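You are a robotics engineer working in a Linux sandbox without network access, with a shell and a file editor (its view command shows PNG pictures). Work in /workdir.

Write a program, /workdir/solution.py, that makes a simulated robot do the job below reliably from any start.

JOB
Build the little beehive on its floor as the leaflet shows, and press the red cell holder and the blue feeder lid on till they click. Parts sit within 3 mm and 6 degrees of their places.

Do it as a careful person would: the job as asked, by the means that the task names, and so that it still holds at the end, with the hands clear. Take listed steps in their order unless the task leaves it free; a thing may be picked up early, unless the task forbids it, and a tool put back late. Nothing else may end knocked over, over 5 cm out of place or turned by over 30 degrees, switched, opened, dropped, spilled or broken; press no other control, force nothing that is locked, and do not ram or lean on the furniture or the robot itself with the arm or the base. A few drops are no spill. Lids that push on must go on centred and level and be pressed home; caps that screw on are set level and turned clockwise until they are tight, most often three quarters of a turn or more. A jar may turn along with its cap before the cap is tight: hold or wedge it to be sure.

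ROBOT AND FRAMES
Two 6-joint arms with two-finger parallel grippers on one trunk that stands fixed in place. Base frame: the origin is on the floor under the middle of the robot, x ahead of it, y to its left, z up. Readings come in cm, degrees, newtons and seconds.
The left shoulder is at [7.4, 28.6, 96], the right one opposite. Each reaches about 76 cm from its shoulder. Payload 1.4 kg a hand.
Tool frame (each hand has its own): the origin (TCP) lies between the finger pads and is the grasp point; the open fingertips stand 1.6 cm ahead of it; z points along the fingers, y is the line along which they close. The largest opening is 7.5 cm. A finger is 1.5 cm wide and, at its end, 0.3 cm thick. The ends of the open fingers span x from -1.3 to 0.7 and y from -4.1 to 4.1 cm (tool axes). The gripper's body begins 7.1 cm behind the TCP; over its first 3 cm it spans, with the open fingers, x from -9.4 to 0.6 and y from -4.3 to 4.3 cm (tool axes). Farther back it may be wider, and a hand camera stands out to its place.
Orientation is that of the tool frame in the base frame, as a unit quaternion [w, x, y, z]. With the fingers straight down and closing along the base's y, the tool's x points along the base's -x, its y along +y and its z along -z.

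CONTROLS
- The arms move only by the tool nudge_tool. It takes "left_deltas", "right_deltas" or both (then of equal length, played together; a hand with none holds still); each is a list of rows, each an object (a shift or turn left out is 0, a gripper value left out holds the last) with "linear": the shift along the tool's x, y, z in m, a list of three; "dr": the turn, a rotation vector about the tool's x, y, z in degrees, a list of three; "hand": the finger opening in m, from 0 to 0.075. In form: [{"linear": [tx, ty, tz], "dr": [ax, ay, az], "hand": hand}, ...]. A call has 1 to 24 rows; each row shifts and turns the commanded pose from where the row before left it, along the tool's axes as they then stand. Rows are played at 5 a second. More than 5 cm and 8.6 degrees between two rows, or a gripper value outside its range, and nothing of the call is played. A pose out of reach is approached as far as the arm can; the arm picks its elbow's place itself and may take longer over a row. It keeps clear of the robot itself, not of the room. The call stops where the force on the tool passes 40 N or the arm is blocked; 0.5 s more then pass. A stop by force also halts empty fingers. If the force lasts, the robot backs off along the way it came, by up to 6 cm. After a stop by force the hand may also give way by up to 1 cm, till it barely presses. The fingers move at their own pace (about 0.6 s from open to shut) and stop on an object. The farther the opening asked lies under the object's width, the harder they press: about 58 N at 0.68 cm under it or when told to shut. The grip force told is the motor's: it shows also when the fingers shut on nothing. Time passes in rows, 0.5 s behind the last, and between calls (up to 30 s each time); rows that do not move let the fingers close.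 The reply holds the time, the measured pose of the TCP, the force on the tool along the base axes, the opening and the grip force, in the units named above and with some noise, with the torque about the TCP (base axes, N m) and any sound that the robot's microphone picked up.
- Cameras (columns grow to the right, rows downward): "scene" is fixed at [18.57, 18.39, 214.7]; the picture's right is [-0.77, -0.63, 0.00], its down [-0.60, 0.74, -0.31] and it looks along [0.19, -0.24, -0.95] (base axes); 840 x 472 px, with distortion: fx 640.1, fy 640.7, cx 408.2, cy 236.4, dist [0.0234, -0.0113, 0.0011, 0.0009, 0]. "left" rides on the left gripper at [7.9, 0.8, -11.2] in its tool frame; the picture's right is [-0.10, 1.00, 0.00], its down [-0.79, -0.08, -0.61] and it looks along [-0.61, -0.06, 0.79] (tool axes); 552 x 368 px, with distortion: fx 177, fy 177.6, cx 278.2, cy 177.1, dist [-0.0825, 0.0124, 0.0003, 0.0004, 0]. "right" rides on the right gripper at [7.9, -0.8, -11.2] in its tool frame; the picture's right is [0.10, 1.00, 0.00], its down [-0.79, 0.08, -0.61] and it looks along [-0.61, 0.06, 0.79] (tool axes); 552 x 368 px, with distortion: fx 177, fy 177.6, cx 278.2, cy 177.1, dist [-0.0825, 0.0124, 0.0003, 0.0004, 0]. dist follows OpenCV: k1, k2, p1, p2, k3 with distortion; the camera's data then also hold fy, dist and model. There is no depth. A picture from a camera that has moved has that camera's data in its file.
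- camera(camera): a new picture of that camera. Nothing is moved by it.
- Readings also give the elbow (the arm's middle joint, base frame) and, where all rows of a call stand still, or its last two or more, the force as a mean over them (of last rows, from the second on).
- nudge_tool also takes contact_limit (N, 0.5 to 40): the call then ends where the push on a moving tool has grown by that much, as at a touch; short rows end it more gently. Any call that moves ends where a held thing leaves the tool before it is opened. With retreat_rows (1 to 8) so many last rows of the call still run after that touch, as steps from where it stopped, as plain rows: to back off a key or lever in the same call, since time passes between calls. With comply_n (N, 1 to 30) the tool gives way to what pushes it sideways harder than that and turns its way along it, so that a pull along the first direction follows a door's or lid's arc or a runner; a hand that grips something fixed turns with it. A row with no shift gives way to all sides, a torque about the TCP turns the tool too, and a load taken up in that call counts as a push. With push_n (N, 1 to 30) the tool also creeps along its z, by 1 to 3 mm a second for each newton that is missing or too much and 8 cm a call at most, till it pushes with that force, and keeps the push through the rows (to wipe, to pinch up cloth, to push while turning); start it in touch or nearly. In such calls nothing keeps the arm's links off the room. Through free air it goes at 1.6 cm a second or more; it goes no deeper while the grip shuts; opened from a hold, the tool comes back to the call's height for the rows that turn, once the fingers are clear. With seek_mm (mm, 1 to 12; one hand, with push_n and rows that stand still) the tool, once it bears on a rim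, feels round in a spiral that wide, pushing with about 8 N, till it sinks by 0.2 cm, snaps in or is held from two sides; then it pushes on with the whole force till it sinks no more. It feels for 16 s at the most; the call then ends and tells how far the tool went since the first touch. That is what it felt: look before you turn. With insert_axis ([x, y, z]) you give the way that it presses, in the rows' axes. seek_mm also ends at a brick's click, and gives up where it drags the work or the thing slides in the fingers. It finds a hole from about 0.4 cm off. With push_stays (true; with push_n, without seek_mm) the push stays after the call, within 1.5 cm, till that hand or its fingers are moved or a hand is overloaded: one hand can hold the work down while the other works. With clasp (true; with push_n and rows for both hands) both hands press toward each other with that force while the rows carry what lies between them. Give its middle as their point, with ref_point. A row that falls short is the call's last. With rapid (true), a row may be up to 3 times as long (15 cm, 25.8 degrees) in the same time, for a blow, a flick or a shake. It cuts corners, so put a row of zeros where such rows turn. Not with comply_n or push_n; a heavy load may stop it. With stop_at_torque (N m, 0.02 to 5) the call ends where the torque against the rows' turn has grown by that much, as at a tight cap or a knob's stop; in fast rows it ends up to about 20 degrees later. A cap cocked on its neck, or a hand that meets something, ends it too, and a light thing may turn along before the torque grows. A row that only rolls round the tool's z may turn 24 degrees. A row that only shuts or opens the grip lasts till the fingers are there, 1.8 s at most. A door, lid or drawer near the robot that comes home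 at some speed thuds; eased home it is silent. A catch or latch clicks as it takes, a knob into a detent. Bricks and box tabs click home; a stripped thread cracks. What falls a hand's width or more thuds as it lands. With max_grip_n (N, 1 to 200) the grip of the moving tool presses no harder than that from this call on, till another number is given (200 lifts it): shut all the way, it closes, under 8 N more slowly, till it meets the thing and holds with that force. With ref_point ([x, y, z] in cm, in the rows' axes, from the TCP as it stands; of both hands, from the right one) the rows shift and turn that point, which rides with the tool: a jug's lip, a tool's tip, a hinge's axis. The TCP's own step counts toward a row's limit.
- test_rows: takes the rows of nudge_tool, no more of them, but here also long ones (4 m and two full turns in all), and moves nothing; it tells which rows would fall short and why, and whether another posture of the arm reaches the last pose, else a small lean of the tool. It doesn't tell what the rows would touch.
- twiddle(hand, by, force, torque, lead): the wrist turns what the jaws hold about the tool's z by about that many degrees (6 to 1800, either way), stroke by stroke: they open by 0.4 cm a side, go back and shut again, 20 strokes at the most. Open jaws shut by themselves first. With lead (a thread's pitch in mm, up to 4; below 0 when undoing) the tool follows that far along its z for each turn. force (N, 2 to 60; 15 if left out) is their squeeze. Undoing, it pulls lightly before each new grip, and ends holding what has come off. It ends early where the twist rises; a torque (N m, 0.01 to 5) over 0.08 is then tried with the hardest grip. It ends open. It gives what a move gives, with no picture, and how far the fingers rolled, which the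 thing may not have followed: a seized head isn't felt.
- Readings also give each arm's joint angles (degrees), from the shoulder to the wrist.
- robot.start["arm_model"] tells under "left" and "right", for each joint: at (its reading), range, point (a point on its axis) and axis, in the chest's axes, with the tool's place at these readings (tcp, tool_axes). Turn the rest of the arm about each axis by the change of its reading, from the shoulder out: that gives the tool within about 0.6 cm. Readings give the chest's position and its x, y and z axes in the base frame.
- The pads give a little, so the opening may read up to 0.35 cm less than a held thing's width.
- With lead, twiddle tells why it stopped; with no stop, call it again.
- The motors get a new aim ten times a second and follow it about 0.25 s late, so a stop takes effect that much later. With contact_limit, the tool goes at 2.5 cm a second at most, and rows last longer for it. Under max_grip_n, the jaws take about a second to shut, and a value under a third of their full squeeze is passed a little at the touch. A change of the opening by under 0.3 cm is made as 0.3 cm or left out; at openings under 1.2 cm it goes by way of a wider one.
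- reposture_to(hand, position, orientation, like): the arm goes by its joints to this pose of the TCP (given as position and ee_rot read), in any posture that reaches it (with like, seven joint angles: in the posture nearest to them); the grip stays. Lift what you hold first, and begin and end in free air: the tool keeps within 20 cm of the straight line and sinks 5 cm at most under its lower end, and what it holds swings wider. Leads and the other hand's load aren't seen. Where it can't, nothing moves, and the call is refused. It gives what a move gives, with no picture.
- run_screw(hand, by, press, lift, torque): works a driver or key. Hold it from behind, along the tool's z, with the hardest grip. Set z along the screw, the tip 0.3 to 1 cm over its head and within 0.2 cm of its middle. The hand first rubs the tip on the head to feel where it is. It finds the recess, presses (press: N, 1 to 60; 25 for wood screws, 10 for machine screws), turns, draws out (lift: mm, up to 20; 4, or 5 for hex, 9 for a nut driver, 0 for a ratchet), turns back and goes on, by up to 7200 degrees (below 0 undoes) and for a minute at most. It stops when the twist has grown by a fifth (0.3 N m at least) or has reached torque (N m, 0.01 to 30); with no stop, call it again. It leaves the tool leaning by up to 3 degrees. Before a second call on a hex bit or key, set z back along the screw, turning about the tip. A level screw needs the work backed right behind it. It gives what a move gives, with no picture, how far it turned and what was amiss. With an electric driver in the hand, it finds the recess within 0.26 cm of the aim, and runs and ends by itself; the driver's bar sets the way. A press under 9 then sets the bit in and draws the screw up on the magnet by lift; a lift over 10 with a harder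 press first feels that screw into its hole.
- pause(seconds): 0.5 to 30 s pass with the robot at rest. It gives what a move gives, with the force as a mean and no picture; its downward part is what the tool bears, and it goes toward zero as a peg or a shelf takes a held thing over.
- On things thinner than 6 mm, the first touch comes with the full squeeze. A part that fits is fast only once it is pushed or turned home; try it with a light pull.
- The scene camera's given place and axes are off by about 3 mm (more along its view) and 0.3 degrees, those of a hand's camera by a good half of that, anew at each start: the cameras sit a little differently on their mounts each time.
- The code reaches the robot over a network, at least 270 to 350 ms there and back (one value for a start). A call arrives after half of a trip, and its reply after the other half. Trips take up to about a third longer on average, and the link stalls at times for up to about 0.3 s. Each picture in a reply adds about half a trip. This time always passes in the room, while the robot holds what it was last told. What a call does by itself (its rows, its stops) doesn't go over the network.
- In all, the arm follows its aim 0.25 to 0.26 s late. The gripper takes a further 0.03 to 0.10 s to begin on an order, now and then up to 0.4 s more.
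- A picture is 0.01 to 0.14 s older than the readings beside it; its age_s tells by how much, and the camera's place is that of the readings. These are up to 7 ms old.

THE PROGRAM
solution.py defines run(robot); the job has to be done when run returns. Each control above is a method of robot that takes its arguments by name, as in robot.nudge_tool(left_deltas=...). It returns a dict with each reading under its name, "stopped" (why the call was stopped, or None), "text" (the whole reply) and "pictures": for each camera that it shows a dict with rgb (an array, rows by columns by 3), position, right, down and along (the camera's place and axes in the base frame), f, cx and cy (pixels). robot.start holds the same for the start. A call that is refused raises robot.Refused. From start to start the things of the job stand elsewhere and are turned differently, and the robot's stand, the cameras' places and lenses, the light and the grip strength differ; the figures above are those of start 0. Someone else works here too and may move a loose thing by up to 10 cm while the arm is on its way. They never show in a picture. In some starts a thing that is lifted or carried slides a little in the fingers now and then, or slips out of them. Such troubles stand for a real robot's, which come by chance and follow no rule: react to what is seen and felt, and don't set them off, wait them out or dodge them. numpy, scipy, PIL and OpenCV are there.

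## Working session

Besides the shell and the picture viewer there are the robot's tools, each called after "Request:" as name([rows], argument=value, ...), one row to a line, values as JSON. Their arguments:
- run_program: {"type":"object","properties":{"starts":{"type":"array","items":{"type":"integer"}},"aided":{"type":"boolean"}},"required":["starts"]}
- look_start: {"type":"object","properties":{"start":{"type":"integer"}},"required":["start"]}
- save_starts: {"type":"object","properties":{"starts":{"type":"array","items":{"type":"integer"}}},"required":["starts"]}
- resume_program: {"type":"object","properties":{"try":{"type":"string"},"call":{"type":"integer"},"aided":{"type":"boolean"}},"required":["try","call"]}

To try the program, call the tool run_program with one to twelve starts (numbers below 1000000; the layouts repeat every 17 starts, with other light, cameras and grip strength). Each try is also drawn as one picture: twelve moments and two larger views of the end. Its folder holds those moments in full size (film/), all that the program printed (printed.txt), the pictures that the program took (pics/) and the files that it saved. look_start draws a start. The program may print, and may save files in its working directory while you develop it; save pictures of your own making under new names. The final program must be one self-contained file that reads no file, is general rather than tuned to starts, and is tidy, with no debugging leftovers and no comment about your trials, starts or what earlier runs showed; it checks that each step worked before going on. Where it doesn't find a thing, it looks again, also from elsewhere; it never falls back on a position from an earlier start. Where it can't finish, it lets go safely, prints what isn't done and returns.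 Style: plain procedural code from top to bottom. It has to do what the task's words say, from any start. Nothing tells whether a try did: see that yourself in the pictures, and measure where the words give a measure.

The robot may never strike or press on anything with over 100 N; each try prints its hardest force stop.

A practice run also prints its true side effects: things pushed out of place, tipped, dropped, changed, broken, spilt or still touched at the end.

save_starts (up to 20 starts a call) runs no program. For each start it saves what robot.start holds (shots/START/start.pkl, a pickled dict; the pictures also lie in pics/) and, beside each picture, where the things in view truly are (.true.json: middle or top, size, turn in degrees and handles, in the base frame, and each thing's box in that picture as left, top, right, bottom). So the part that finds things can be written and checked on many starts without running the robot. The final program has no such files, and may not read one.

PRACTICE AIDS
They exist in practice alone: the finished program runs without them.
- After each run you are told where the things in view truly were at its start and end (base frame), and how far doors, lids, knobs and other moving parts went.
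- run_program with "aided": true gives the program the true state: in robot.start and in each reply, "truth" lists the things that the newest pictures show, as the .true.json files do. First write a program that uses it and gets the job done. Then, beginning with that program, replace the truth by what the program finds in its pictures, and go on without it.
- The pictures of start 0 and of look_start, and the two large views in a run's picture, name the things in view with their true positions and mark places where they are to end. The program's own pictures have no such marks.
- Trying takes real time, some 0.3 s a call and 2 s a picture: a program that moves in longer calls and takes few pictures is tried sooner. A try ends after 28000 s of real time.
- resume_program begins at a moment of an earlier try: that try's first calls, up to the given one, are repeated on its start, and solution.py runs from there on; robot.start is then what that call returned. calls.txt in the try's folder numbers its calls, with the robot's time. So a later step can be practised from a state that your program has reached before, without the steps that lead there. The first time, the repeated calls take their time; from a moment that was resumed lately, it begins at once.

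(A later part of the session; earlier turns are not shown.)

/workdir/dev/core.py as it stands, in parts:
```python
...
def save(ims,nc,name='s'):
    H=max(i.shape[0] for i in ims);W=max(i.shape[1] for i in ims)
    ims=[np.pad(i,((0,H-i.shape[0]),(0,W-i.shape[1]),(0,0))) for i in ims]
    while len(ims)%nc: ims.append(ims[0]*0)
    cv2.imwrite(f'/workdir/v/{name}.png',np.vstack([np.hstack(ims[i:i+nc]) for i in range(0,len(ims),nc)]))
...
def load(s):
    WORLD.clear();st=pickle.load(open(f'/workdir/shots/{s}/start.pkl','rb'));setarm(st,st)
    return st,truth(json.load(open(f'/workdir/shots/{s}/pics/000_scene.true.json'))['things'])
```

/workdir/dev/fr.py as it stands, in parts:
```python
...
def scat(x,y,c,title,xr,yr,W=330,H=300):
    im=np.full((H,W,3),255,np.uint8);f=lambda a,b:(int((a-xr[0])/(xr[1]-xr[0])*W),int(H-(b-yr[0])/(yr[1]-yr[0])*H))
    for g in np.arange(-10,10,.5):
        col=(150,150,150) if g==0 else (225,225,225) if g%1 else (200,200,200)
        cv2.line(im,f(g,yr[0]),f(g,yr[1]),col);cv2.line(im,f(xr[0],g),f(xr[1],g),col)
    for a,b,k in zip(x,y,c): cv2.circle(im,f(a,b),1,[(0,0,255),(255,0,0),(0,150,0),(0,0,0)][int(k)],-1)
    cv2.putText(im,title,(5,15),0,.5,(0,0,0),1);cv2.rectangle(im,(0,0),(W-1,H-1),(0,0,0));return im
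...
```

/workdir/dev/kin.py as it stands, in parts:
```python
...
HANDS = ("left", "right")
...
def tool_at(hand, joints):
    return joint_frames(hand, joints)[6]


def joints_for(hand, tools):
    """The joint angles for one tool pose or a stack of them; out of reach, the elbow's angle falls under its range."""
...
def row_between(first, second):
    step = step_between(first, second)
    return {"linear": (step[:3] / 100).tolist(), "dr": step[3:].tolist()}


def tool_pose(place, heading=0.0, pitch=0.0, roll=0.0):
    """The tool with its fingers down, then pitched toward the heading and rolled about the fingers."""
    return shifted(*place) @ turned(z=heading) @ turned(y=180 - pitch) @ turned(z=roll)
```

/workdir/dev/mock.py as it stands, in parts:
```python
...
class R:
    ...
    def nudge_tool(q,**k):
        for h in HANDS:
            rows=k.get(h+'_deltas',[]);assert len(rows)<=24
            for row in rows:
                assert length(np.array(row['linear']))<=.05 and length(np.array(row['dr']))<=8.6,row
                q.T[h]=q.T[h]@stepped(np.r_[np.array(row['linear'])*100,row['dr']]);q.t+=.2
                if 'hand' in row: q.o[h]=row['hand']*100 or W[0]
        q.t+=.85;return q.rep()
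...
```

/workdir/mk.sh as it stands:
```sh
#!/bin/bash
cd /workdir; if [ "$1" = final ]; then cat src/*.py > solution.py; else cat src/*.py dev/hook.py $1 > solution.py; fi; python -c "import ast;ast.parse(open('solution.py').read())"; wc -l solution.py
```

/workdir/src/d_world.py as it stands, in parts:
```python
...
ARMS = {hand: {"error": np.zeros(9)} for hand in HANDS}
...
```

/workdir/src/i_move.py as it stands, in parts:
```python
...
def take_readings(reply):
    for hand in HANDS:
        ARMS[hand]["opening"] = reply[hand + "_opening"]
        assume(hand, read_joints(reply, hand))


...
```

```bash
cd /workdir; cat dev/hook.py dev/core.py dev/mock.py dev/tp.py dev/fr.py; ls runs; ls runs/009_start0 | head -20
```

```text
# ---- development hooks
import pickle, time, copy, traceback
np.set_printoptions(precision=2, suppress=True, linewidth=200)
LOG = []; DEV = {'truth': {}, 'call': 0, 'pics': [], 't': 0, 'cpu': time.process_time()}
_TN={'hive floor':'floor','floor grille':'grille','entrance block':'block','brood box':'box','dummy board':'dummy','crown board':'crown','feeder dish':'dish','feeder cup':'cup','hive roof':'roof','queen cell holder':'holder','feeder lid':'lid','frame stand':'stand'}
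_txt = open('trace.txt', 'w')
def say(*a):
    print(f"[{DEV['call']} {DEV['t']:.0f}s]", *a, file=_txt, flush=True)
class Spy:
    def __init__(s, r): s.r = r; s.start = r.start; s.Refused = r.Refused
    def __getattr__(s, k):
        def f(**kw):
            DEV['call'] += 1
            r = getattr(s.r, k)(**kw)
            if r.get('truth'): DEV['truth'] = r['truth']
            if k == 'camera':
                c = kw['camera']; DEV['pics'].append((DEV['call'], c, {a: b for a, b in r['pictures'][c].items() if a != 'rgb'}))
            else:
                DEV['t'] = r.get('t', DEV['t']); DEV['reply'] = r
                LOG.append(('call', DEV['call'], k, {a: b for a, b in r.items() if a not in ('text', 'pictures')}, {h: ARMS[h]['command'] for h in HANDS}))
                if r['stopped']: say('STOPPED', k, r['stopped'])
                for a in r:
                    if 'sound' in a or 'hear' in a: say('SOUND', a, r[a])
            return r
        return f
def _state(): return copy.deepcopy((WORLD, ARMS))
def _wrap(name, after):
    f = globals()[name]
    def g(*a, **k):
        r = f(*a, **k); after(r, *a, **k); return r
    globals()[name] = g
_fit_views = fit_views
def fit_views(views, spreads, *a, **k):
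    s0 = _state(); t = time.process_time(); fit = _fit_views(views, spreads, *a, **k); t = time.process_time() - t
    LOG.append(('look', DEV['call'], DEV['pics'][-len(views):], s0, _state(), spreads, fit, DEV['truth']))
    out = f'look {t:.1f}s all {overall(fit):.2f}'
    for h in HANDS:
        d = step_between(s0[0][h]['pose'], where(h))
        if np.abs(d).max() > 1e-6: out += f' {h[0]}:{length(d[:3]):.2f},{length(d[3:]):.1f}'
    for n in spreads:
        d = step_between(s0[0][n]['pose'], WORLD[n]['pose']); c = colour_seen(views, n)
        out += f' | {n} n{fit[n][0]} s{fit[n][1]:.2f} c{c[0]},{c[1]:.2f} d{length(d[:3]):.2f},{length(d[3:]):.1f}'
        if n in PARTS and PARTS[n]['carrier'] in WORLD and n == list(spreads)[0]:
            e = step_between(nearest_turn(n, where(PARTS[n]['carrier']) @ PARTS[n]['seat']), where(n))
            if length(e[:2]) < 3: out += f' MISS {e}'
    say(out); return fit
_creep = creep
def creep(robot, hand, change, *a, **k):
    b = copy.deepcopy(ARMS[hand]); r = _creep(robot, hand, change, *a, **k); c = ARMS[hand]
    LOG.append(('creep', DEV['call'], hand, change, b, copy.deepcopy(c)))
    J = jacobian(hand, b['joints'])[:3]
    say('   creep', hand[0], 'ask', J @ change, 'got', J @ (c['joints'] - b['joints']), 'dq', change, 'err', c['joints'] - b['joints'] - change, 'F', DEV['reply'][hand + '_contact_force']); return r
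_wrap('find', lambda r, v, n: say('find', n, len(v), f'{r:.2f}', where(n)[:3, 3], f'{yaw_of(where(n)):.0f}'))
_wrap('plan_grasp', lambda r, n, g, *a, **k: say('plan', n, r and (r['hand'], f"{r['cost']:.1f} pitch {180 - tilt_of(r['grasp']):.0f} open {r['opening']}")))
_wrap('choose_site', lambda r: say('site', r[0][:3, 3], yaw_of(r[0]), r[1]))
_wrap('travel', lambda r, ro, h, g, *a, **k: say('travel', h, r, np.round(g), 'err', ARMS[h]['joints'] - g))
_wrap('set_grip', lambda r, ro, h, o, *a, **k: say('grip', h, o, ARMS[h]['opening'], DEV['reply'][h + '_grasp_force']))
_wrap('bear_down', lambda r, ro, h, f: say('bear', f, r[h + '_contact_force'], where(h)[:3, 3]))
_wrap('feel_friction', lambda r, ro, h: say('friction', ARMS[h]['sag'], ARMS[h]['slack']))
def _done(tag):
    def f(r, ro, n, *a, **k):
        say(f'=== {tag} {n} {r}'); pickle.dump(LOG, open('log.pkl', 'wb'))
    return f
for _n in ('pick', 'seat_part', 'press_home', 'set_down', 'build_in'): _wrap(_n, _done(_n))
_run = run
def run(robot):
    try: _run(Spy(robot))
    except Exception: say(traceback.format_exc()); print(traceback.format_exc()[-600:])
    pickle.dump(LOG, open('log.pkl', 'wb')); print('cpu', round(time.process_time() - DEV['cpu']))
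import sys,glob,pickle,json,time
sys.path.insert(0,'/workdir/dev')
for f in sorted(glob.glob('/workdir/src/*.py')): exec(compile(open(f).read(),f,'exec'))
np.set_printoptions(precision=2,suppress=True,linewidth=170)
TN={'hive floor':'floor','floor grille':'grille','entrance block':'block','brood box':'box','dummy board':'dummy','crown board':'crown','feeder dish':'dish','feeder cup':'cup','hive roof':'roof','queen cell holder':'holder','feeder lid':'lid','frame stand':'stand'}
def truth(th):
    out={};k=0
    for t in th:
        n=TN.get(t['name'])
        if t['name']=='comb frame': k+=1;n=f'frame {k}'
        if n is None: continue
        out[n]=shifted(*t['centre'][:2],t['foot_top_z'][0])@turned(z=t['yaw'])@shifted(y=1.5*(n=='floor'))
    return out
def draw(view,names,sc=2,flip=True):
    im=cv2.resize(view['image'].astype(np.uint8)[...,::-1],None,fx=sc,fy=sc,interpolation=cv2.INTER_CUBIC)
    for n,(p,a) in visible_edges(view,names).items():
        for u in project(view,carried(where(n),p))[0]:
            cv2.circle(im,tuple(np.rint(((u+.5)*sc-.5)*8).astype(int).tolist()),5,(255,0,255),-1,cv2.LINE_AA,3)
    return np.ascontiguousarray(im[::-1,::-1]) if flip and 'scene' not in view['camera'] else im
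def save(ims,nc,name='s'):
    H=max(i.shape[0] for i in ims);W=max(i.shape[1] for i in ims)
    ims=[np.pad(i,((0,H-i.shape[0]),(0,W-i.shape[1]),(0,0))) for i in ims]
    while len(ims)%nc: ims.append(ims[0]*0)
    cv2.imwrite(f'/workdir/v/{name}.png',np.vstack([np.hstack(ims[i:i+nc]) for i in range(0,len(ims),nc)]))
def setarm(r,st):
    for h in HANDS:
        ARMS[h].update(joints=read_joints(r,h),opening=r[h+'_opening']);put(h,tool_at(h,ARMS[h]['joints']))
        WORLD[h+' camera']={'parent':h,'pose':inverse(tool_at(h,read_joints(st,h)))@camera_pose(st['pictures'][h])}
    put('scene camera',camera_pose(st['pictures']['scene']))
def plot(series,title='',W=300,H=220):
    im=np.full((H,W,3),255,np.uint8);lo=min(np.min(s) for s in series);hi=max(np.max(s) for s in series)+1e-6;n=max(len(s) for s in series)
    for s,c in zip(series,[(0,0,0),(0,0,255),(255,0,0),(0,160,0),(200,0,200),(0,140,255)]):
        P=np.c_[10+np.arange(len(s))*(W-20)/max(1,n-1),H-10-(np.array(s)-lo)/(hi-lo)*(H-35)].astype(np.int32)
        cv2.polylines(im,[P],False,c,1,cv2.LINE_AA)
        for p in P: cv2.circle(im,tuple(p.tolist()),1,c,-1)
    cv2.putText(im,f'{title} {lo:.2f}..{hi:.2f}',(5,15),0,.45,(0,0,0),1);cv2.rectangle(im,(0,0),(W-1,H-1),(128,128,128));return im
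def load(s):
    WORLD.clear();st=pickle.load(open(f'/workdir/shots/{s}/start.pkl','rb'));setarm(st,st)
    return st,truth(json.load(open(f'/workdir/shots/{s}/pics/000_scene.true.json'))['things'])
import sys,os,pickle,json
sys.path.insert(0,'/workdir/dev');os.chdir('/tmp')
import core
exec(compile(open('/workdir/solution.py').read(),'solution.py','exec'))
s=int(sys.argv[1]);st,log=pickle.load(open(f'/workdir/runs/008_start{s}/log.pkl','rb'));P=log[1][1]
class R:
    Refused=KeyError
    def __init__(q): q.start=st;q.T={h:read_tool(st,h) for h in HANDS};q.o={h:7.5 for h in HANDS};q.t=0
    def rep(q):
        r={'stopped':None,'text':'click','t':q.t,'chest position':[0,0,96],'chest axes':np.eye(3)}
        for h in HANDS:
            T=q.T[h];j=joints_for(h,T);side=1 if h=='right' else -1
            r.update({h+'_position':T[:3,3],h+'_ee_rot':np.roll(Rotation.from_matrix(T[:3,:3]).as_quat(),1),h+'_opening':q.o[h],h+'_contact_force':0,h+'_grasp_force':0,h+'_joint angles':np.insert(j*[side,1,1,1,side,side]+[0,0,0,0,90,0],2,0)})
        return r
    def nudge_tool(q,**k):
        for h in HANDS:
            rows=k.get(h+'_deltas',[]);assert len(rows)<=24
            for row in rows:
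                assert length(np.array(row['linear']))<=.05 and length(np.array(row['dr']))<=8.6,row
                q.T[h]=q.T[h]@stepped(np.r_[np.array(row['linear'])*100,row['dr']]);q.t+=.2
                if 'hand' in row: q.o[h]=row['hand']*100 or W[0]
        q.t+=.85;return q.rep()
    def camera(q,camera): q.t+=.5;return {'pictures':{camera:P[camera]}}
W=[0];_pick=pick
def pick(r,n,p): W[0]=p['width'];return _pick(r,n,p)
_sv=survey
def survey(r,n):
    global fit_views
    SURVEY[:]=[(15,-25,110,75,0,0)];m=_sv(r,n);print(m);f=fit_views
    def fit_views(v,sp):
        a=_state();fit=f(v,sp);WORLD.update(a[0]);[ARMS[h].update(a[1][h]) for h in HANDS];return fit
    globals()['is_there']=lambda *a:True
    return m
ORDER[:]=['grille','box','frame 1','crown','holder']
_run(Spy(R()));print(DEV['call'],DEV['t'])
from core import *
def setw(s):
    st,T=load(s)
    if 'stand' not in T: T['stand']=T['dummy']@shifted(z=-1.2)
    put('stand',T['stand'])
    for n,p in T.items(): put(n,p,'stand' if n in IN_STAND else None)
    v=make_view('scene',st['pictures']['scene']);learn_table_tint(v);GROUND['bare'][:]=0;map_ground(v)
    for h in HANDS:
        u=make_view(h,st['pictures'][h]);learn_table_tint(u);map_ground(u)
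    GROUND['bare']|=(CELLS[:,0]>T['grille'][0,3]-4)&(CELLS[:,0]<62)&(abs(CELLS[:,1])<40)
    for h in HANDS: assume(h,REST[h])
    return T
if __name__=='__main__':
  for s in map(int,sys.argv[1:]):
    T=setw(s);t=time.time();site,way=choose_site();out=[f'{s} site {site[0,3]:.0f},{site[1,3]:.0f},{yaw_of(site):.0f} {time.time()-t:.0f}s']
    for n in way:
        p=choose_spot(n,site);out.append(f'{n}->'+('None' if p is None else f'{p[0,3]:.0f},{p[1,3]:.0f}'))
        if p is not None: put(n,p)
    g=plan_grasp('floor',site);out.append('floor '+(f"{g['hand'][0]}{g['cost']:.0f}" if g else 'X'));put('floor',site)
    for n in ORDER:
        seat=site@seat_in_hive(n);g=plan_grasp(n,seat)
        out.append(n[:2]+':'+(f"{g['hand'][0]}{g['cost']:.0f}/{180-tilt_of(g['grasp']):.0f}" if g else 'X'))
        put(n,seat,PARTS[n]['carrier'])
    print(' '.join(out),f'{time.time()-t:.0f}s',flush=True)
from core import *
def scat(x,y,c,title,xr,yr,W=330,H=300):
    im=np.full((H,W,3),255,np.uint8);f=lambda a,b:(int((a-xr[0])/(xr[1]-xr[0])*W),int(H-(b-yr[0])/(yr[1]-yr[0])*H))
    for g in np.arange(-10,10,.5):
        col=(150,150,150) if g==0 else (225,225,225) if g%1 else (200,200,200)
        cv2.line(im,f(g,yr[0]),f(g,yr[1]),col);cv2.line(im,f(xr[0],g),f(xr[1],g),col)
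    for a,b,k in zip(x,y,c): cv2.circle(im,f(a,b),1,[(0,0,255),(255,0,0),(0,150,0),(0,0,0)][int(k)],-1)
    cv2.putText(im,title,(5,15),0,.5,(0,0,0),1);cv2.rectangle(im,(0,0),(W-1,H-1),(0,0,0));return im
if __name__=='__main__':
  ims=[]
  for s,h,hi in ((0,'right',1030),(3,'right',480),(5,'right',300),(0,'left',250)):
    L=[e for e in pickle.load(open(f'runs/009_start{s}/log.pkl','rb')) if e[0]=='creep' and e[2]==h and e[1]<hi]
    for j in range(6):
        x=np.array([e[5]['command'][j]-e[4]['joints'][j] for e in L]);y=np.array([e[5]['joints'][j]-e[4]['joints'][j] for e in L]);c=[2 if e[3][j]==0 else e[3][j]>0 for e in L]
        ims.append(scat(x,y,c,f'{s}{h[0]} j{j}',(-4,4),(-3,3)))
  save(ims,6)
002_start0
003_start3
004_start3
005_start8
006_start3
007_start20
007_start3
008_start1
008_start10
008_start11
008_start12
008_start13
008_start14
008_start15
008_start2
008_start4
008_start5
008_start8
008_start9
009_start0
009_start13
009_start3
009_start5
calls.txt
film
film.png
log.pkl
pics
printed.txt
solution.py
trace.txt
```

```bash
cd /workdir; export OMP_NUM_THREADS=1 OPENBLAS_NUM_THREADS=1; cat > dev/t.py <<'E'
from fr import *
ims=[]
for s,h,hi in ((0,'right',1030),(3,'right',480),(5,'right',300)):
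    L=[e for e in pickle.load(open(f'runs/009_start{s}/log.pkl','rb')) if e[0]=='creep' and e[2]==h and e[1]<hi]
    for j in range(6):
        lag=np.array([e[5]['command'][j]-e[5]['joints'][j] for e in L]);y=np.array([e[5]['joints'][j]-e[4]['joints'][j] for e in L]);c=[2 if e[3][j]==0 else e[3][j]>0 for e in L]
        ims.append(scat(y,lag,c,f'{s}{h[0]} j{j} lag vs moved',(-3,3),(-2.5,2.5)))
save(ims,6)
E
python dev/t.py; cat dev/explib.py dev/e4.py dev/e5.py | head -120
```

```text
import numpy as np, pickle, time
from scipy.spatial.transform import Rotation as Ro
np.set_printoptions(precision=2,suppress=True,linewidth=150)
def rot(ax,deg):
    v=np.zeros(3);v['xyz'.index(ax)]=np.radians(deg);return Ro.from_rotvec(v).as_matrix()
def pose(R=np.eye(3),p=(0,0,0)):
    T=np.eye(4);T[:3,:3]=R;T[:3,3]=p;return T
def inv(T): return pose(T[:3,:3].T,-T[:3,:3].T@T[:3,3])
def read(r,h):
    w,x,y,z=r[h+'_ee_rot'];return pose(Ro.from_quat([x,y,z,w]).as_matrix(),r[h+'_position'])
def quat(R):
    x,y,z,w=Ro.from_matrix(R).as_quat();return [w,x,y,z]
DOWN=np.diag([-1.,1,-1])
def tool(p,yaw=0,pitch=0,roll=0):
    return pose(rot('z',yaw)@rot('y',-pitch)@DOWN@rot('z',roll),p)
def ik(h,T):
    s=1 if h=='right' else -1
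    W=T[:3,3]-4.4*T[:3,0]-16.63*T[:3,2]-np.array([6,-30*s,96])
    a1=np.degrees(np.arctan2(W[1],W[0]));M=rot('z',-a1)@T[:3,:3]
    ph=np.degrees(np.arctan2(M[0,2],M[2,2]))%360;a6=np.degrees(np.arcsin(-M[1,2]));a7=np.degrees(np.arctan2(M[1,0],M[1,1]))
    r=np.hypot(W[0],W[1])-2-7.4*np.sin(np.radians(ph));z=W[2]-7.4*np.cos(np.radians(ph))
    d=np.hypot(r,z);L1,L2=26.4,25.22
    if d>L1+L2: return None
    b=np.degrees(np.arccos((d*d-L1*L1-L2*L2)/(2*L1*L2)))
    q2=np.degrees(np.arctan2(r,z)-np.arctan2(L2*np.sin(np.radians(b)),L1+L2*np.cos(np.radians(b))));q4=b+13.76
    q=np.array([s*a1,q2,0,q4,ph-q2-q4,90+s*a6,s*a7])
    if abs(q[4])>88 or abs(q[6])>118 or q[3]>175 or q[1]>118 or abs(q[5]-90)>88: return None
    return q
def rows_to(A,B,step=3.,turn=7.,hand=None):
    rv=Ro.from_matrix(A[:3,:3].T@B[:3,:3]).as_rotvec();d=B[:3,3]-A[:3,3]
    n=max(1,int(np.ceil(max(np.linalg.norm(d)/step,np.degrees(np.linalg.norm(rv))/turn))))
    out=[];R=A[:3,:3]
    for i in range(n):
        row={'linear':list(R.T@d/n/100),'dr':list(np.degrees(rv)/n)}
        if hand is not None: row['hand']=hand/100
        out.append(row);R=R@Ro.from_rotvec(rv/n).as_matrix()
    return out
def diff(A,B):
    return B[:3,3]-A[:3,3], np.degrees(Ro.from_matrix(B[:3,:3]@A[:3,:3].T).as_rotvec())
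import pickle
np.set_printoptions(precision=2,suppress=True,linewidth=150)
def run(robot):
    C={h:read_tool(robot.start,h) for h in HANDS};log=[];fr=[]
    def go(h,B,hand=None,pause=True):
        q0,q1=joints_for(h,C[h]),joints_for(h,B)
        if (q1<JOINT_LOW).any() or (q1>JOINT_HIGH).any(): print('no ik',h,B[:3,3],q1);return
        s=step_between(C[h],B);n=int(max(1,np.ceil(max(length(s[:3])/3,length(s[3:])/6))))
        P=[between(C[h],B,i/n) for i in range(n+1)];rows=[row_between(a,b) for a,b in zip(P,P[1:])]
        if hand is not None: rows[0]['hand']=hand/100;rows+=[{},{},{}]
        while rows:
            r=robot.nudge_tool(**{h+'_deltas':rows[:24]});rows=rows[24:]
            if r['stopped']: print(r['stopped'])
        C[h]=B
        fr.append((h,q1,read_joints(r,h),r[h+'_contact_force'],r['t']))
        return r
    def shot(h,name=''):
        r=robot.pause(seconds=0.5);p=robot.camera(camera=h);log.append((name,h,r,p))
    go('left',tool_pose([30,35,100]))
    for k,B in enumerate([tool_pose([51,-5,84],25,12),tool_pose([46,-8,88],-35,5)]):
        go('right',B);q0=joints_for('right',B)
        amp=np.array([1,-1,1,1,1.5,2.5])
        for i,a in enumerate(list(np.arange(0,2.01,.2))+list(np.arange(1.8,-2.01,-.2))+list(np.arange(-1.8,1.01,.2))):
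            go('right',tool_at('right',q0+a*amp))
            if i%5==0: shot('right','sweep')
    go('right',tool_pose([45,-20,100],10,10))
    for o in (7.5,4,1.5,0):
        go('right',C['right'],o);shot('right','open');go('left',C['left'],o);shot('left','open')
    go('right',tool_pose([42,-12,100],0,0),7.5)
    go('left',tool_pose([40,18,108],-80,10),0);shot('left','grip')
    go('left',tool_pose([42,8,116],-80,10),0);shot('left','grip')
    go('right',tool_pose([42,-12,100],80,0),7.5);shot('left','grip')
    go('left',tool_pose([40,18,108],-80,10),0);shot('left','grip')
    go('right',tool_pose([42,-14,100],-80,0),7.5);shot('left','grip');shot('scene')
    pickle.dump(log,open('log.pkl','wb'));pickle.dump(fr,open('fr.pkl','wb'))
import pickle
np.set_printoptions(precision=2,suppress=True,linewidth=150)
def run(robot):
    C={h:read_tool(robot.start,h) for h in HANDS};fr=[]
    def go(h,B,hand=None,tag='',sp=3,**kw):
        q0,q1=joints_for(h,C[h]),joints_for(h,B)
        if (q1<JOINT_LOW).any() or (q1>JOINT_HIGH).any(): print('no ik',h,B[:3,3],q1);return
        s=step_between(C[h],B);n=int(max(1,np.ceil(max(length(s[:3])/sp,length(s[3:])/6))))
        P=[between(C[h],B,i/n) for i in range(n+1)];rows=[row_between(a,b) for a,b in zip(P,P[1:])]
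        if hand is not None: rows[0]['hand']=hand/100;rows+=[{},{},{}]
        while rows:
            r=robot.nudge_tool(**{h+'_deltas':rows[:24]},**kw);rows=rows[24:]
            if r['stopped']: print(tag,r['stopped'])
        C[h]=B;fr.append((tag,h,B,r))
        return r
    def raw(tag,rows,**kw):
        r=robot.nudge_tool(right_deltas=rows,**kw);fr.append((tag,'right',C['right'],r))
        print(tag,r['right_position'],r['right_contact_force'],r['stopped'],round(r['t'],1));return r
    h='right'
    go('left',tool_pose([30,35,100]))
    for k,B in enumerate([tool_pose([45,-14,88],20,0),tool_pose([43,-4,88],30,15),tool_pose([51,-5,84],25,25),tool_pose([30,-15,86],-30,0)]):
        go(h,shifted(z=8)@B,0,tag=f'up{k}')
        go(h,shifted(z=2)@B,tag=f'down{k}')
        for i in range(14): go(h,shifted(z=-.2)@C[h],tag=f'down{k}')
        for i in range(3): go(h,C[h],tag=f'down{k}')
        for i in range(2): fr.append((f'down{k}',h,C[h],robot.pause(seconds=1)))
        go(h,shifted(z=8)@B,tag=f'up{k}');r=go(h,B,tag=f'loop{k}')
        for d in ([0,0,0],[.3,0,0],[.3,.3,0],[0,0,0]):
            G=shifted(*d)@B
            for i in range(4):
                R=tool_at(h,read_joints(r,h));e=step_between(R,G);r=go(h,C[h]@stepped(.8*e),tag=f'loop{k}');fr[-1]+=(G,)
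    B=tool_pose([37.5,-11,79],0,0)
    go(h,shifted(z=10)@B);go(h,B,tag='B')
    dn=lambda z:{'linear':[0,0,z/100]}
    raw('touch',[dn(.5)]*12,contact_limit=4)
    raw('still',[{},{}]);raw('up',[dn(-1)]*3);raw('still',[{},{}])
    raw('down',[dn(1)]*2)
    r=raw('push5',[{}]*8,push_n=5);print(r['text'][-400:]);raw('still',[{},{}]);raw('up',[dn(-1)]*3)
    raw('down',[dn(1)]*2)
    r=raw('push15',[{}]*8,push_n=15);raw('still',[{},{}]);raw('up',[dn(-1)]*3)
    raw('down',[dn(1)]*2)
    r=raw('seek',[{}]*2,push_n=10,seek_mm=3);print(r['text']);raw('still',[{},{}]);raw('up',[dn(-1)]*3)
    raw('down',[dn(1)]*3);raw('down',[dn(.5)]);raw('down',[dn(.5)]);raw('down',[dn(.5)]);raw('down',[dn(.5)]);raw('down',[dn(.5)]);raw('up',[dn(-1)]*6)
    print(robot.test_rows(right_deltas=[{'linear':[0,0,.01]}])['text'])
    print(robot.test_rows(right_deltas=[{'linear':[-.5,0,0]}]))
    pickle.dump(fr,open('fr.pkl','wb'))
```

View /workdir/v/s.png

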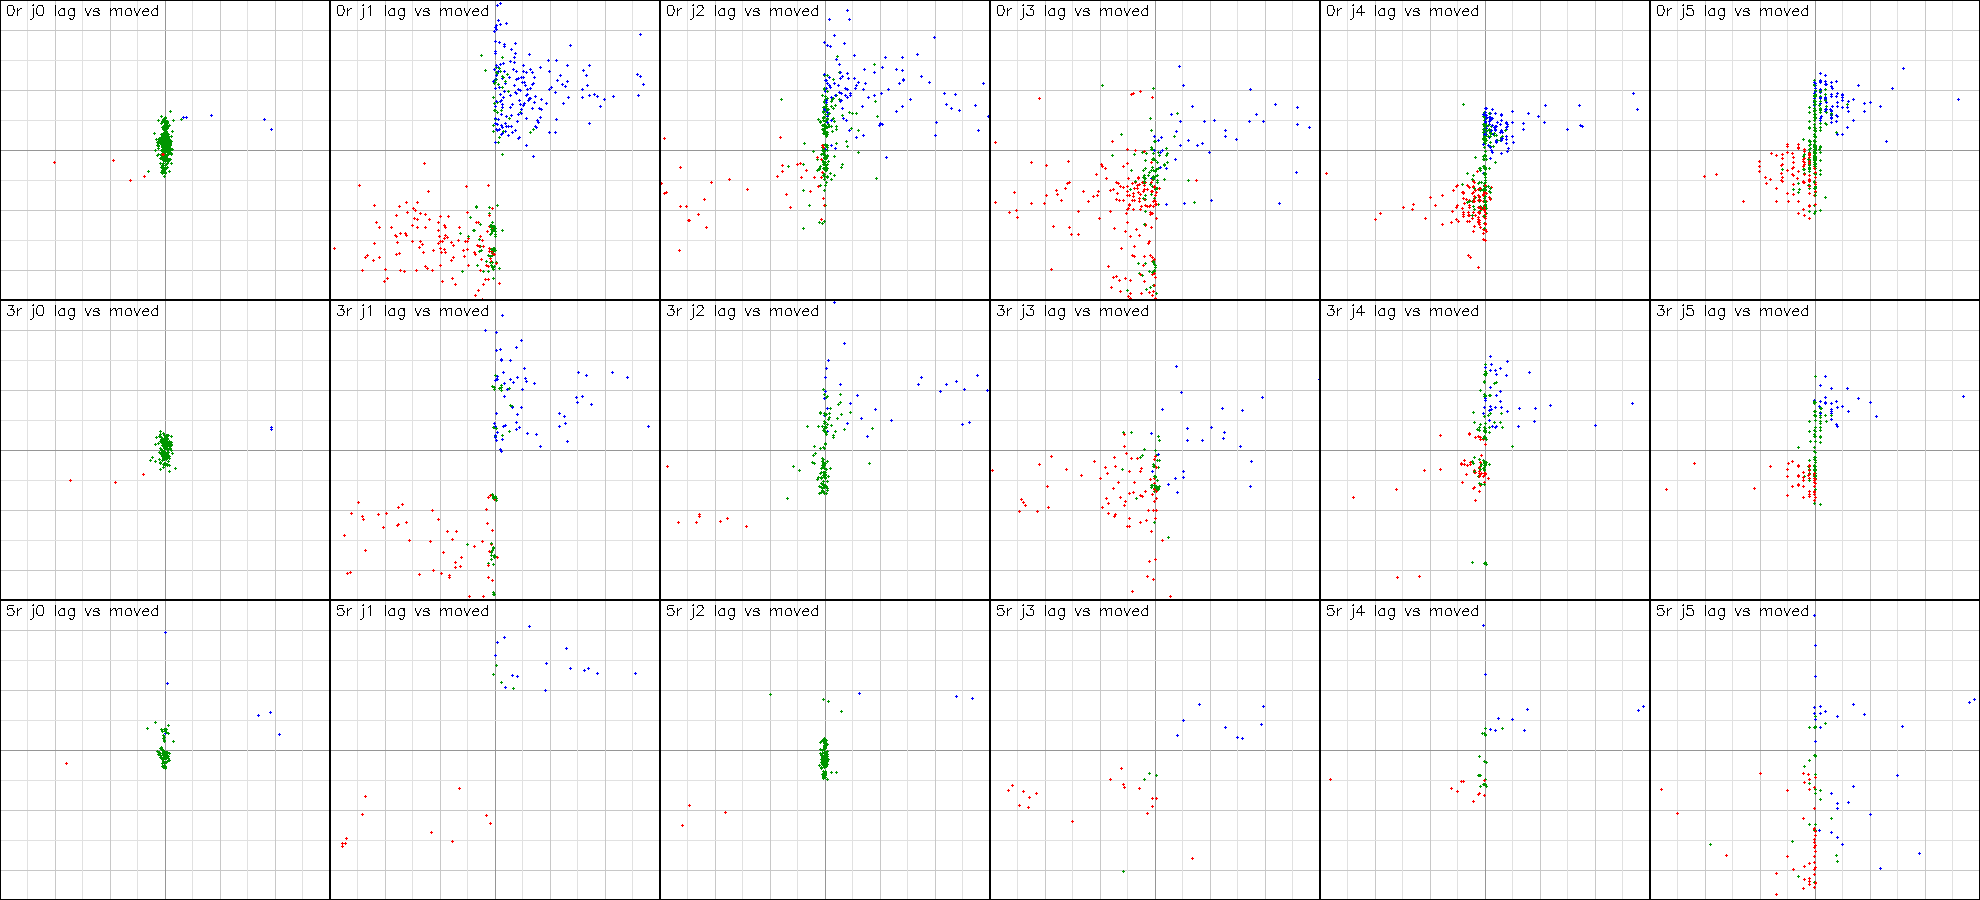

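```bash
cd /workdir; cp -r src bak/src_009; cat > dev/e7.py <<'E'

def run(robot):
    take_readings(robot.start);C={h:ARMS[h]['joints'] for h in HANDS};log=[];rng=np.random.default_rng(1)
    def go(tag,cmds):
        rows={}
        for h in HANDS:
            T=[tool_at(h,q) for q in [C[h]]+list(cmds[h])];rows[h+'_deltas']=[row_between(a,b) for a,b in zip(T,T[1:])];C[h]=cmds[h][-1]
        r=robot.nudge_tool(**rows)
        if r['stopped']: print(tag,r['stopped'])
        log.append((tag,dict(C),{a:b for a,b in r.items() if a not in('pictures','truth')}));return r
    Q={'left':joints_for('left',tool_pose([42,24,93],-20,10)),'right':joints_for('right',tool_pose([48,-18,93],25,25))}
    for k in range(2):
        E={h:C[h]+(Q[h]-C[h])/(2-k) for h in HANDS};go('move',{h:list(np.linspace(C[h],E[h],16)[1:]) for h in HANDS})
    B=np.array([1.8,4.5,3.5,-2.6,2.6,2.6]);L=np.array([.3,1.0,.8,-.6,.5,.6])
    W={'lin4':[1,1,.75,.5,.25,0],'jump':[1,1,0],'slow':[1,1,.5,.25,.1,0],'lin2':[1,1,.5,0]}
    for name,w in W.items():
        for i in range(14):
            d=rng.normal(size=6)*(.35 if i>4 else 0)
            go(name,{h:[Q[h]+d-B*s for s in w] for h in HANDS})
            if i in (2,8): go('hold',{h:[C[h]]*6 for h in HANDS})
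            if i in (3,9,11):
                go('relax',{h:[C[h]-L] for h in HANDS})
                go('drop',{h:[C[h]+np.array([0,x,0,0,0,0]) for x in (1,1.4,1.8,2.2)] for h in HANDS})
    pickle.dump(log,open('fr.pkl','wb'))
E
./mk.sh dev/e7.py
```

```text
1631 solution.py
```

Request:
run_program(starts=[0,3,5,13], aided=true)

```text
start 0: the program crashed; ended at 8 s after 3 calls; force stops 0; side effects: none; picture: runs/010_start0/film.png
truly, at the start (base frame, cm): hive floor middle [57.9, -14.2, 75.9], turned -86.0 degrees; floor grille middle [37.2, -5.5, 74.8], turned -95.0 degrees; entrance block middle [44.3, -15.2, 74.8], turned 51.0 degrees; brood box middle [64.3, -39.0, 78.9], turned 119.0 degrees; comb frame middle [40.5, -32.5, 79.0], turned -92.0 degrees; comb frame middle [40.4, -35.9, 79.0], turned -92.0 degrees; comb frame middle [40.1, -42.7, 79.0], turned -92.0 degrees; comb frame middle [40.0, -46.1, 79.0], turned -92.0 degrees; dummy board middle [40.3, -39.3, 79.0], turned -92.0 degrees; crown board middle [40.6, 11.2, 75.2], turned -85.0 degrees; feeder dish middle [36.3, -18.6, 75.5], turned -104.0 degrees; feeder cup middle [48.9, -26.9, 74.9], turned -166.0 degrees; hive roof middle [61.8, 12.2, 77.9], turned -170.0 degrees; queen cell holder middle [43.9, -23.3, 75.0], turned -117.0 degrees; feeder lid middle [52.8, 28.3, 74.9], turned -175.0 degrees; frame stand middle [40.3, -39.3, 78.1], turned -92.0 degrees
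truly, at the end (base frame, cm): hive floor middle [57.9, -14.2, 75.9], turned -86.0 degrees; floor grille middle [37.2, -5.5, 74.8], turned -95.0 degrees; entrance block middle [44.3, -15.2, 74.8], turned 51.0 degrees; brood box middle [64.3, -39.0, 78.9], turned 119.0 degrees; comb frame middle [40.5, -32.5, 79.0], turned -92.0 degrees; comb frame middle [40.4, -35.9, 79.0], turned -92.0 degrees; comb frame middle [40.1, -42.7, 79.0], turned -92.0 degrees; comb frame middle [40.0, -46.1, 79.0], turned -92.0 degrees; dummy board middle [40.3, -39.3, 79.0], turned -92.0 degrees; crown board middle [40.6, 11.2, 75.2], turned -85.0 degrees; feeder dish middle [36.3, -18.6, 75.5], turned -104.0 degrees; feeder cup middle [48.9, -26.9, 74.9], turned -166.0 degrees; hive roof middle [61.8, 12.2, 77.9], turned -170.0 degrees; queen cell holder middle [43.9, -23.3, 75.0], turned -117.0 degrees; feeder lid middle [52.8, 28.3, 74.9], turned -175.0 degrees; float middle [39.0, 37.0, 75.1], turned -90.0 degrees
Traceback (most recent call last):
  File "solution.py", line 1626, in run
    go(name,{h:[Q[h]+d-B*s for s in w] for h in HANDS})
    ~~^^^^^^^^^^^^^^^^^^^^^^^^^^^^^^^^^^^^^^^^^^^^^^^^^
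  File "solution.py", line 1615, in go
    r=robot.nudge_tool(**rows)
Refused: row 1 steps farther than a row can; nothing moved

start 3: the program crashed; ended at 8 s after 3 calls; force stops 0; side effects: none; picture: runs/010_start3/film.png
truly, at the start (base frame, cm): hive floor middle [49.0, -6.6, 75.9], turned -100.0 degrees; floor grille middle [27.0, 2.4, 74.8], turned 169.0 degrees; entrance block middle [37.0, 2.1, 74.8], turned -94.0 degrees; brood box middle [50.5, -31.7, 78.9], turned 74.0 degrees; comb frame middle [31.7, -20.5, 79.0], turned -85.0 degrees; comb frame middle [32.0, -23.9, 79.0], turned -85.0 degrees; comb frame middle [32.6, -30.7, 79.0], turned -85.0 degrees; comb frame middle [32.9, -34.0, 79.0], turned -85.0 degrees; dummy board middle [32.3, -27.3, 79.0], turned -85.0 degrees; crown board middle [31.6, 17.7, 75.2], turned -92.0 degrees; feeder dish middle [24.4, -8.9, 75.5], turned -137.0 degrees; feeder cup middle [51.7, 10.5, 74.9], turned -137.0 degrees; hive roof middle [50.4, 25.4, 77.9], turned -1.0 degrees; queen cell holder middle [32.1, -9.6, 75.0], turned 164.0 degrees; feeder lid middle [32.4, 35.4, 74.9], turned 58.0 degrees; frame stand middle [32.3, -27.3, 78.1], turned -85.0 degrees
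truly, at the end (base frame, cm): hive floor middle [49.0, -6.6, 75.9], turned -100.0 degrees; floor grille middle [27.0, 2.4, 74.8], turned 169.0 degrees; entrance block middle [37.0, 2.1, 74.8], turned -94.0 degrees; brood box middle [50.5, -31.7, 78.9], turned 74.0 degrees; comb frame middle [31.7, -20.5, 79.0], turned -85.0 degrees; comb frame middle [32.0, -23.9, 79.0], turned -85.0 degrees; comb frame middle [32.6, -30.7, 79.0], turned -85.0 degrees; comb frame middle [32.9, -34.0, 79.0], turned -85.0 degrees; dummy board middle [32.3, -27.3, 79.0], turned -85.0 degrees; crown board middle [31.6, 17.7, 75.2], turned -92.0 degrees; feeder dish middle [24.4, -8.9, 75.5], turned -137.0 degrees; feeder cup middle [51.7, 10.5, 74.9], turned -137.0 degrees; hive roof middle [50.4, 25.4, 77.9], turned -1.0 degrees; queen cell holder middle [32.1, -9.6, 75.0], turned 164.0 degrees; feeder lid middle [32.4, 35.4, 74.9], turned 58.0 degrees; frame stand middle [32.3, -27.3, 78.1], turned -85.0 degrees
Traceback (most recent call last):
  File "solution.py", line 1626, in run
    go(name,{h:[Q[h]+d-B*s for s in w] for h in HANDS})
    ~~^^^^^^^^^^^^^^^^^^^^^^^^^^^^^^^^^^^^^^^^^^^^^^^^^
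  File "solution.py", line 1615, in go
    r=robot.nudge_tool(**rows)
Refused: row 1 steps farther than a row can; nothing moved

start 5: the program crashed; ended at 8 s after 3 calls; force stops 0; side effects: none; picture: runs/010_start5/film.png
truly, at the start (base frame, cm): hive floor middle [46.6, -5.5, 75.9], turned -85.0 degrees; floor grille middle [27.0, -0.1, 74.8], turned -93.0 degrees; entrance block middle [34.0, -0.9, 74.8], turned -89.0 degrees; brood box middle [50.2, -27.8, 78.9], turned 9.0 degrees; comb frame middle [30.5, -22.7, 79.0], turned -83.0 degrees; comb frame middle [30.9, -26.1, 79.0], turned -83.0 degrees; comb frame middle [31.8, -32.8, 79.0], turned -83.0 degrees; comb frame middle [32.2, -36.2, 79.0], turned -83.0 degrees; dummy board middle [31.3, -29.5, 79.0], turned -83.0 degrees; crown board middle [30.5, 19.5, 75.2], turned -85.0 degrees; feeder dish middle [27.1, -12.6, 75.5], turned 97.0 degrees; feeder cup middle [60.8, -4.8, 74.9], turned -37.0 degrees; hive roof middle [53.2, 18.3, 77.9], turned -81.0 degrees; queen cell holder middle [34.3, -13.6, 75.0], turned -72.0 degrees; feeder lid middle [37.3, 36.5, 74.9], turned 89.0 degrees; frame stand middle [31.3, -29.5, 78.1], turned -83.0 degrees
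truly, at the end (base frame, cm): hive floor middle [46.6, -5.5, 75.9], turned -85.0 degrees; floor grille middle [27.0, -0.1, 74.8], turned -93.0 degrees; entrance block middle [34.0, -0.9, 74.8], turned -89.0 degrees; brood box middle [50.2, -27.8, 78.9], turned 9.0 degrees; comb frame middle [30.5, -22.7, 79.0], turned -83.0 degrees; comb frame middle [30.9, -26.1, 79.0], turned -83.0 degrees; comb frame middle [31.8, -32.8, 79.0], turned -83.0 degrees; comb frame middle [32.2, -36.2, 79.0], turned -83.0 degrees; dummy board middle [31.3, -29.5, 79.0], turned -83.0 degrees; crown board middle [30.5, 19.5, 75.2], turned -85.0 degrees; feeder dish middle [27.1, -12.6, 75.5], turned 97.0 degrees; feeder cup middle [60.8, -4.8, 74.9], turned -37.0 degrees; hive roof middle [53.2, 18.3, 77.9], turned -81.0 degrees; queen cell holder middle [34.3, -13.6, 75.0], turned -72.0 degrees; feeder lid middle [37.3, 36.5, 74.9], turned 89.0 degrees; frame stand middle [31.3, -29.5, 78.1], turned -83.0 degrees
Traceback (most recent call last):
  File "solution.py", line 1626, in run
    go(name,{h:[Q[h]+d-B*s for s in w] for h in HANDS})
    ~~^^^^^^^^^^^^^^^^^^^^^^^^^^^^^^^^^^^^^^^^^^^^^^^^^
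  File "solution.py", line 1615, in go
    r=robot.nudge_tool(**rows)
Refused: row 1 steps farther than a row can; nothing moved

start 13: the program crashed; ended at 8 s after 3 calls; force stops 0; side effects: none; picture: runs/010_start13/film.png
truly, at the start (base frame, cm): hive floor middle [46.6, -11.6, 75.9], turned 96.0 degrees; floor grille middle [26.5, 0.4, 74.8], turned 99.0 degrees; entrance block middle [45.4, 6.7, 74.8], turned -106.0 degrees; brood box middle [53.9, -38.1, 78.9], turned 90.0 degrees; comb frame middle [35.2, -29.1, 79.0], turned -95.0 degrees; comb frame middle [35.0, -32.5, 79.0], turned -95.0 degrees; comb frame middle [34.4, -39.3, 79.0], turned -95.0 degrees; comb frame middle [34.2, -42.7, 79.0], turned -95.0 degrees; dummy board middle [34.7, -35.9, 79.0], turned -95.0 degrees; crown board middle [30.2, 17.4, 75.2], turned -101.0 degrees; feeder dish middle [28.6, -18.1, 75.5], turned 129.0 degrees; feeder cup middle [45.9, -24.6, 74.9], turned -103.0 degrees; hive roof middle [59.8, 23.4, 77.9], turned -176.0 degrees; queen cell holder middle [59.9, -20.2, 75.0], turned -121.0 degrees; feeder lid middle [54.4, 8.1, 74.9], turned -128.0 degrees; frame stand middle [34.7, -35.9, 78.1], turned -95.0 degrees
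truly, at the end (base frame, cm): hive floor middle [46.6, -11.6, 75.9], turned 96.0 degrees; floor grille middle [26.5, 0.4, 74.8], turned 99.0 degrees; entrance block middle [45.4, 6.7, 74.8], turned -106.0 degrees; brood box middle [53.9, -38.1, 78.9], turned 90.0 degrees; comb frame middle [35.2, -29.1, 79.0], turned -95.0 degrees; comb frame middle [35.0, -32.5, 79.0], turned -95.0 degrees; comb frame middle [34.4, -39.3, 79.0], turned -95.0 degrees; comb frame middle [34.2, -42.7, 79.0], turned -95.0 degrees; dummy board middle [34.7, -35.9, 79.0], turned -95.0 degrees; crown board middle [30.2, 17.4, 75.2], turned -101.0 degrees; feeder dish middle [28.6, -18.1, 75.5], turned 129.0 degrees; feeder cup middle [45.9, -24.6, 74.9], turned -103.0 degrees; hive roof middle [59.8, 23.4, 77.9], turned -176.0 degrees; queen cell holder middle [59.9, -20.2, 75.0], turned -121.0 degrees; feeder lid middle [54.4, 8.1, 74.9], turned -128.0 degrees; cream spout middle [46.4, 44.0, 76.2], turned -90.0 degrees
Traceback (most recent call last):
  File "solution.py", line 1626, in run
    go(name,{h:[Q[h]+d-B*s for s in w] for h in HANDS})
    ~~^^^^^^^^^^^^^^^^^^^^^^^^^^^^^^^^^^^^^^^^^^^^^^^^^
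  File "solution.py", line 1615, in go
    r=robot.nudge_tool(**rows)
Refused: row 1 steps farther than a row can; nothing moved
```

```bash
cd /workdir; sed -i "s/W={'lin4'.*/W={'lin4':[.6,1,1,.75,.5,.25,0],'jump':[.6,1,1,0],'slow':[.6,1,1,.5,.25,.1,0],'lin2':[.6,1,1,.5,0]}/; s/B=np.array(\[1.8,4.5,3.5,-2.6,2.6,2.6\])/B=np.array([1.6,3.8,3.0,-2.6,2.6,2.6])/; s/r=robot.nudge_tool(\*\*rows)/r=robot.nudge_tool(**rows,rapid=True) if max(length(np.array(w['linear'])) for v in rows.values() for w in v)>.0499 else robot.nudge_tool(**rows)/" dev/e7.py; ./mk.sh dev/e7.py
```

```text
1631 solution.py
```

Request:
run_program(starts=[0,3,5], aided=true)

```text
start 0: the program ran to its end; ended at 172 s after 90 calls; force stops 0; side effects: none; picture: runs/011_start0/film.png
truly, at the start (base frame, cm): hive floor middle [57.9, -14.2, 75.9], turned -86.0 degrees; floor grille middle [37.2, -5.5, 74.8], turned -95.0 degrees; entrance block middle [44.3, -15.2, 74.8], turned 51.0 degrees; brood box middle [64.3, -39.0, 78.9], turned 119.0 degrees; comb frame middle [40.5, -32.5, 79.0], turned -92.0 degrees; comb frame middle [40.4, -35.9, 79.0], turned -92.0 degrees; comb frame middle [40.1, -42.7, 79.0], turned -92.0 degrees; comb frame middle [40.0, -46.1, 79.0], turned -92.0 degrees; dummy board middle [40.3, -39.3, 79.0], turned -92.0 degrees; crown board middle [40.6, 11.2, 75.2], turned -85.0 degrees; feeder dish middle [36.3, -18.6, 75.5], turned -104.0 degrees; feeder cup middle [48.9, -26.9, 74.9], turned -166.0 degrees; hive roof middle [61.8, 12.2, 77.9], turned -170.0 degrees; queen cell holder middle [43.9, -23.3, 75.0], turned -117.0 degrees; feeder lid middle [52.8, 28.3, 74.9], turned -175.0 degrees; frame stand middle [40.3, -39.3,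 78.1], turned -92.0 degrees
truly, at the end (base frame, cm): hive floor middle [57.9, -14.2, 75.9], turned -86.0 degrees; floor grille middle [37.2, -5.5, 74.8], turned -95.0 degrees; entrance block middle [44.3, -15.2, 74.8], turned 51.0 degrees; brood box middle [64.3, -39.0, 78.9], turned 119.0 degrees; comb frame middle [40.5, -32.5, 79.0], turned -92.0 degrees; comb frame middle [40.4, -35.9, 79.0], turned -92.0 degrees; comb frame middle [40.1, -42.7, 79.0], turned -92.0 degrees; comb frame middle [40.0, -46.1, 79.0], turned -92.0 degrees; dummy board middle [40.3, -39.3, 79.0], turned -92.0 degrees; crown board middle [40.6, 11.2, 75.2], turned -85.0 degrees; feeder dish middle [36.3, -18.6, 75.5], turned -104.0 degrees; feeder cup middle [48.9, -26.9, 74.9], turned -166.0 degrees; hive roof middle [61.8, 12.2, 77.9], turned -170.0 degrees; queen cell holder middle [43.9, -23.3, 75.0], turned -117.0 degrees; feeder lid middle [52.8, 28.3, 74.9], turned -175.0 degrees; float middle [39.0, 37.0, 75.1], turned -90.0 degrees

start 3: the program ran to its end; ended at 169 s after 90 calls; force stops 0; side effects: none; picture: runs/011_start3/film.png
truly, at the start (base frame, cm): hive floor middle [49.0, -6.6, 75.9], turned -100.0 degrees; floor grille middle [27.0, 2.4, 74.8], turned 169.0 degrees; entrance block middle [37.0, 2.1, 74.8], turned -94.0 degrees; brood box middle [50.5, -31.7, 78.9], turned 74.0 degrees; comb frame middle [31.7, -20.5, 79.0], turned -85.0 degrees; comb frame middle [32.0, -23.9, 79.0], turned -85.0 degrees; comb frame middle [32.6, -30.7, 79.0], turned -85.0 degrees; comb frame middle [32.9, -34.0, 79.0], turned -85.0 degrees; dummy board middle [32.3, -27.3, 79.0], turned -85.0 degrees; crown board middle [31.6, 17.7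, 75.2], turned -92.0 degrees; feeder dish middle [24.4, -8.9, 75.5], turned -137.0 degrees; feeder cup middle [51.7, 10.5, 74.9], turned -137.0 degrees; hive roof middle [50.4, 25.4, 77.9], turned -1.0 degrees; queen cell holder middle [32.1, -9.6, 75.0], turned 164.0 degrees; feeder lid middle [32.4, 35.4, 74.9], turned 58.0 degrees; frame stand middle [32.3, -27.3, 78.1], turned -85.0 degrees
truly, at the end (base frame, cm): hive floor middle [49.0, -6.6, 75.9], turned -100.0 degrees; floor grille middle [27.0, 2.4, 74.8], turned 169.0 degrees; entrance block middle [37.0, 2.1, 74.8], turned -94.0 degrees; brood box middle [50.5, -31.7, 78.9], turned 74.0 degrees; comb frame middle [31.7, -20.5, 79.0], turned -85.0 degrees; comb frame middle [32.0, -23.9, 79.0], turned -85.0 degrees; comb frame middle [32.6, -30.7, 79.0], turned -85.0 degrees; comb frame middle [32.9, -34.0, 79.0], turned -85.0 degrees; dummy board middle [32.3, -27.3, 79.0], turned -85.0 degrees; crown board middle [31.6, 17.7, 75.2], turned -92.0 degrees; feeder dish middle [24.4, -8.9, 75.5], turned -137.0 degrees; feeder cup middle [51.7, 10.5, 74.9], turned -137.0 degrees; hive roof middle [50.4, 25.4, 77.9], turned -1.0 degrees; queen cell holder middle [32.1, -9.6, 75.0], turned 164.0 degrees; feeder lid middle [32.4, 35.4, 74.9], turned 58.0 degrees; frame stand middle [32.3, -27.3, 78.1], turned -85.0 degrees

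start 5: the program ran to its end; ended at 169 s after 90 calls; force stops 0; side effects: none; picture: runs/011_start5/film.png
truly, at the start (base frame, cm): hive floor middle [46.6, -5.5, 75.9], turned -85.0 degrees; floor grille middle [27.0, -0.1, 74.8], turned -93.0 degrees; entrance block middle [34.0, -0.9, 74.8], turned -89.0 degrees; brood box middle [50.2, -27.8, 78.9], turned 9.0 degrees; comb frame middle [30.5, -22.7, 79.0], turned -83.0 degrees; comb frame middle [30.9, -26.1, 79.0], turned -83.0 degrees; comb frame middle [31.8, -32.8, 79.0], turned -83.0 degrees; comb frame middle [32.2, -36.2, 79.0], turned -83.0 degrees; dummy board middle [31.3, -29.5, 79.0], turned -83.0 degrees; crown board middle [30.5, 19.5, 75.2], turned -85.0 degrees; feeder dish middle [27.1, -12.6, 75.5], turned 97.0 degrees; feeder cup middle [60.8, -4.8, 74.9], turned -37.0 degrees; hive roof middle [53.2, 18.3, 77.9], turned -81.0 degrees; queen cell holder middle [34.3, -13.6, 75.0], turned -72.0 degrees; feeder lid middle [37.3, 36.5, 74.9], turned 89.0 degrees; frame stand middle [31.3, -29.5, 78.1], turned -83.0 degrees
truly, at the end (base frame, cm): hive floor middle [46.6, -5.5, 75.9], turned -85.0 degrees; floor grille middle [27.0, -0.1, 74.8], turned -93.0 degrees; entrance block middle [34.0, -0.9, 74.8], turned -89.0 degrees; brood box middle [50.2, -27.8, 78.9], turned 9.0 degrees; comb frame middle [30.5, -22.7, 79.0], turned -83.0 degrees; comb frame middle [30.9, -26.1, 79.0], turned -83.0 degrees; comb frame middle [31.8, -32.8, 79.0], turned -83.0 degrees; comb frame middle [32.2, -36.2, 79.0], turned -83.0 degrees; dummy board middle [31.3, -29.5, 79.0], turned -83.0 degrees; crown board middle [30.5, 19.5, 75.2], turned -85.0 degrees;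 feeder dish middle [27.1, -12.6, 75.5], turned 97.0 degrees; feeder cup middle [60.8, -4.8, 74.9], turned -37.0 degrees; hive roof middle [53.2, 18.3, 77.9], turned -81.0 degrees; queen cell holder middle [34.3, -13.6, 75.0], turned -72.0 degrees; feeder lid middle [37.3, 36.5, 74.9], turned 89.0 degrees; frame stand middle [31.3, -29.5, 78.1], turned -83.0 degrees
```

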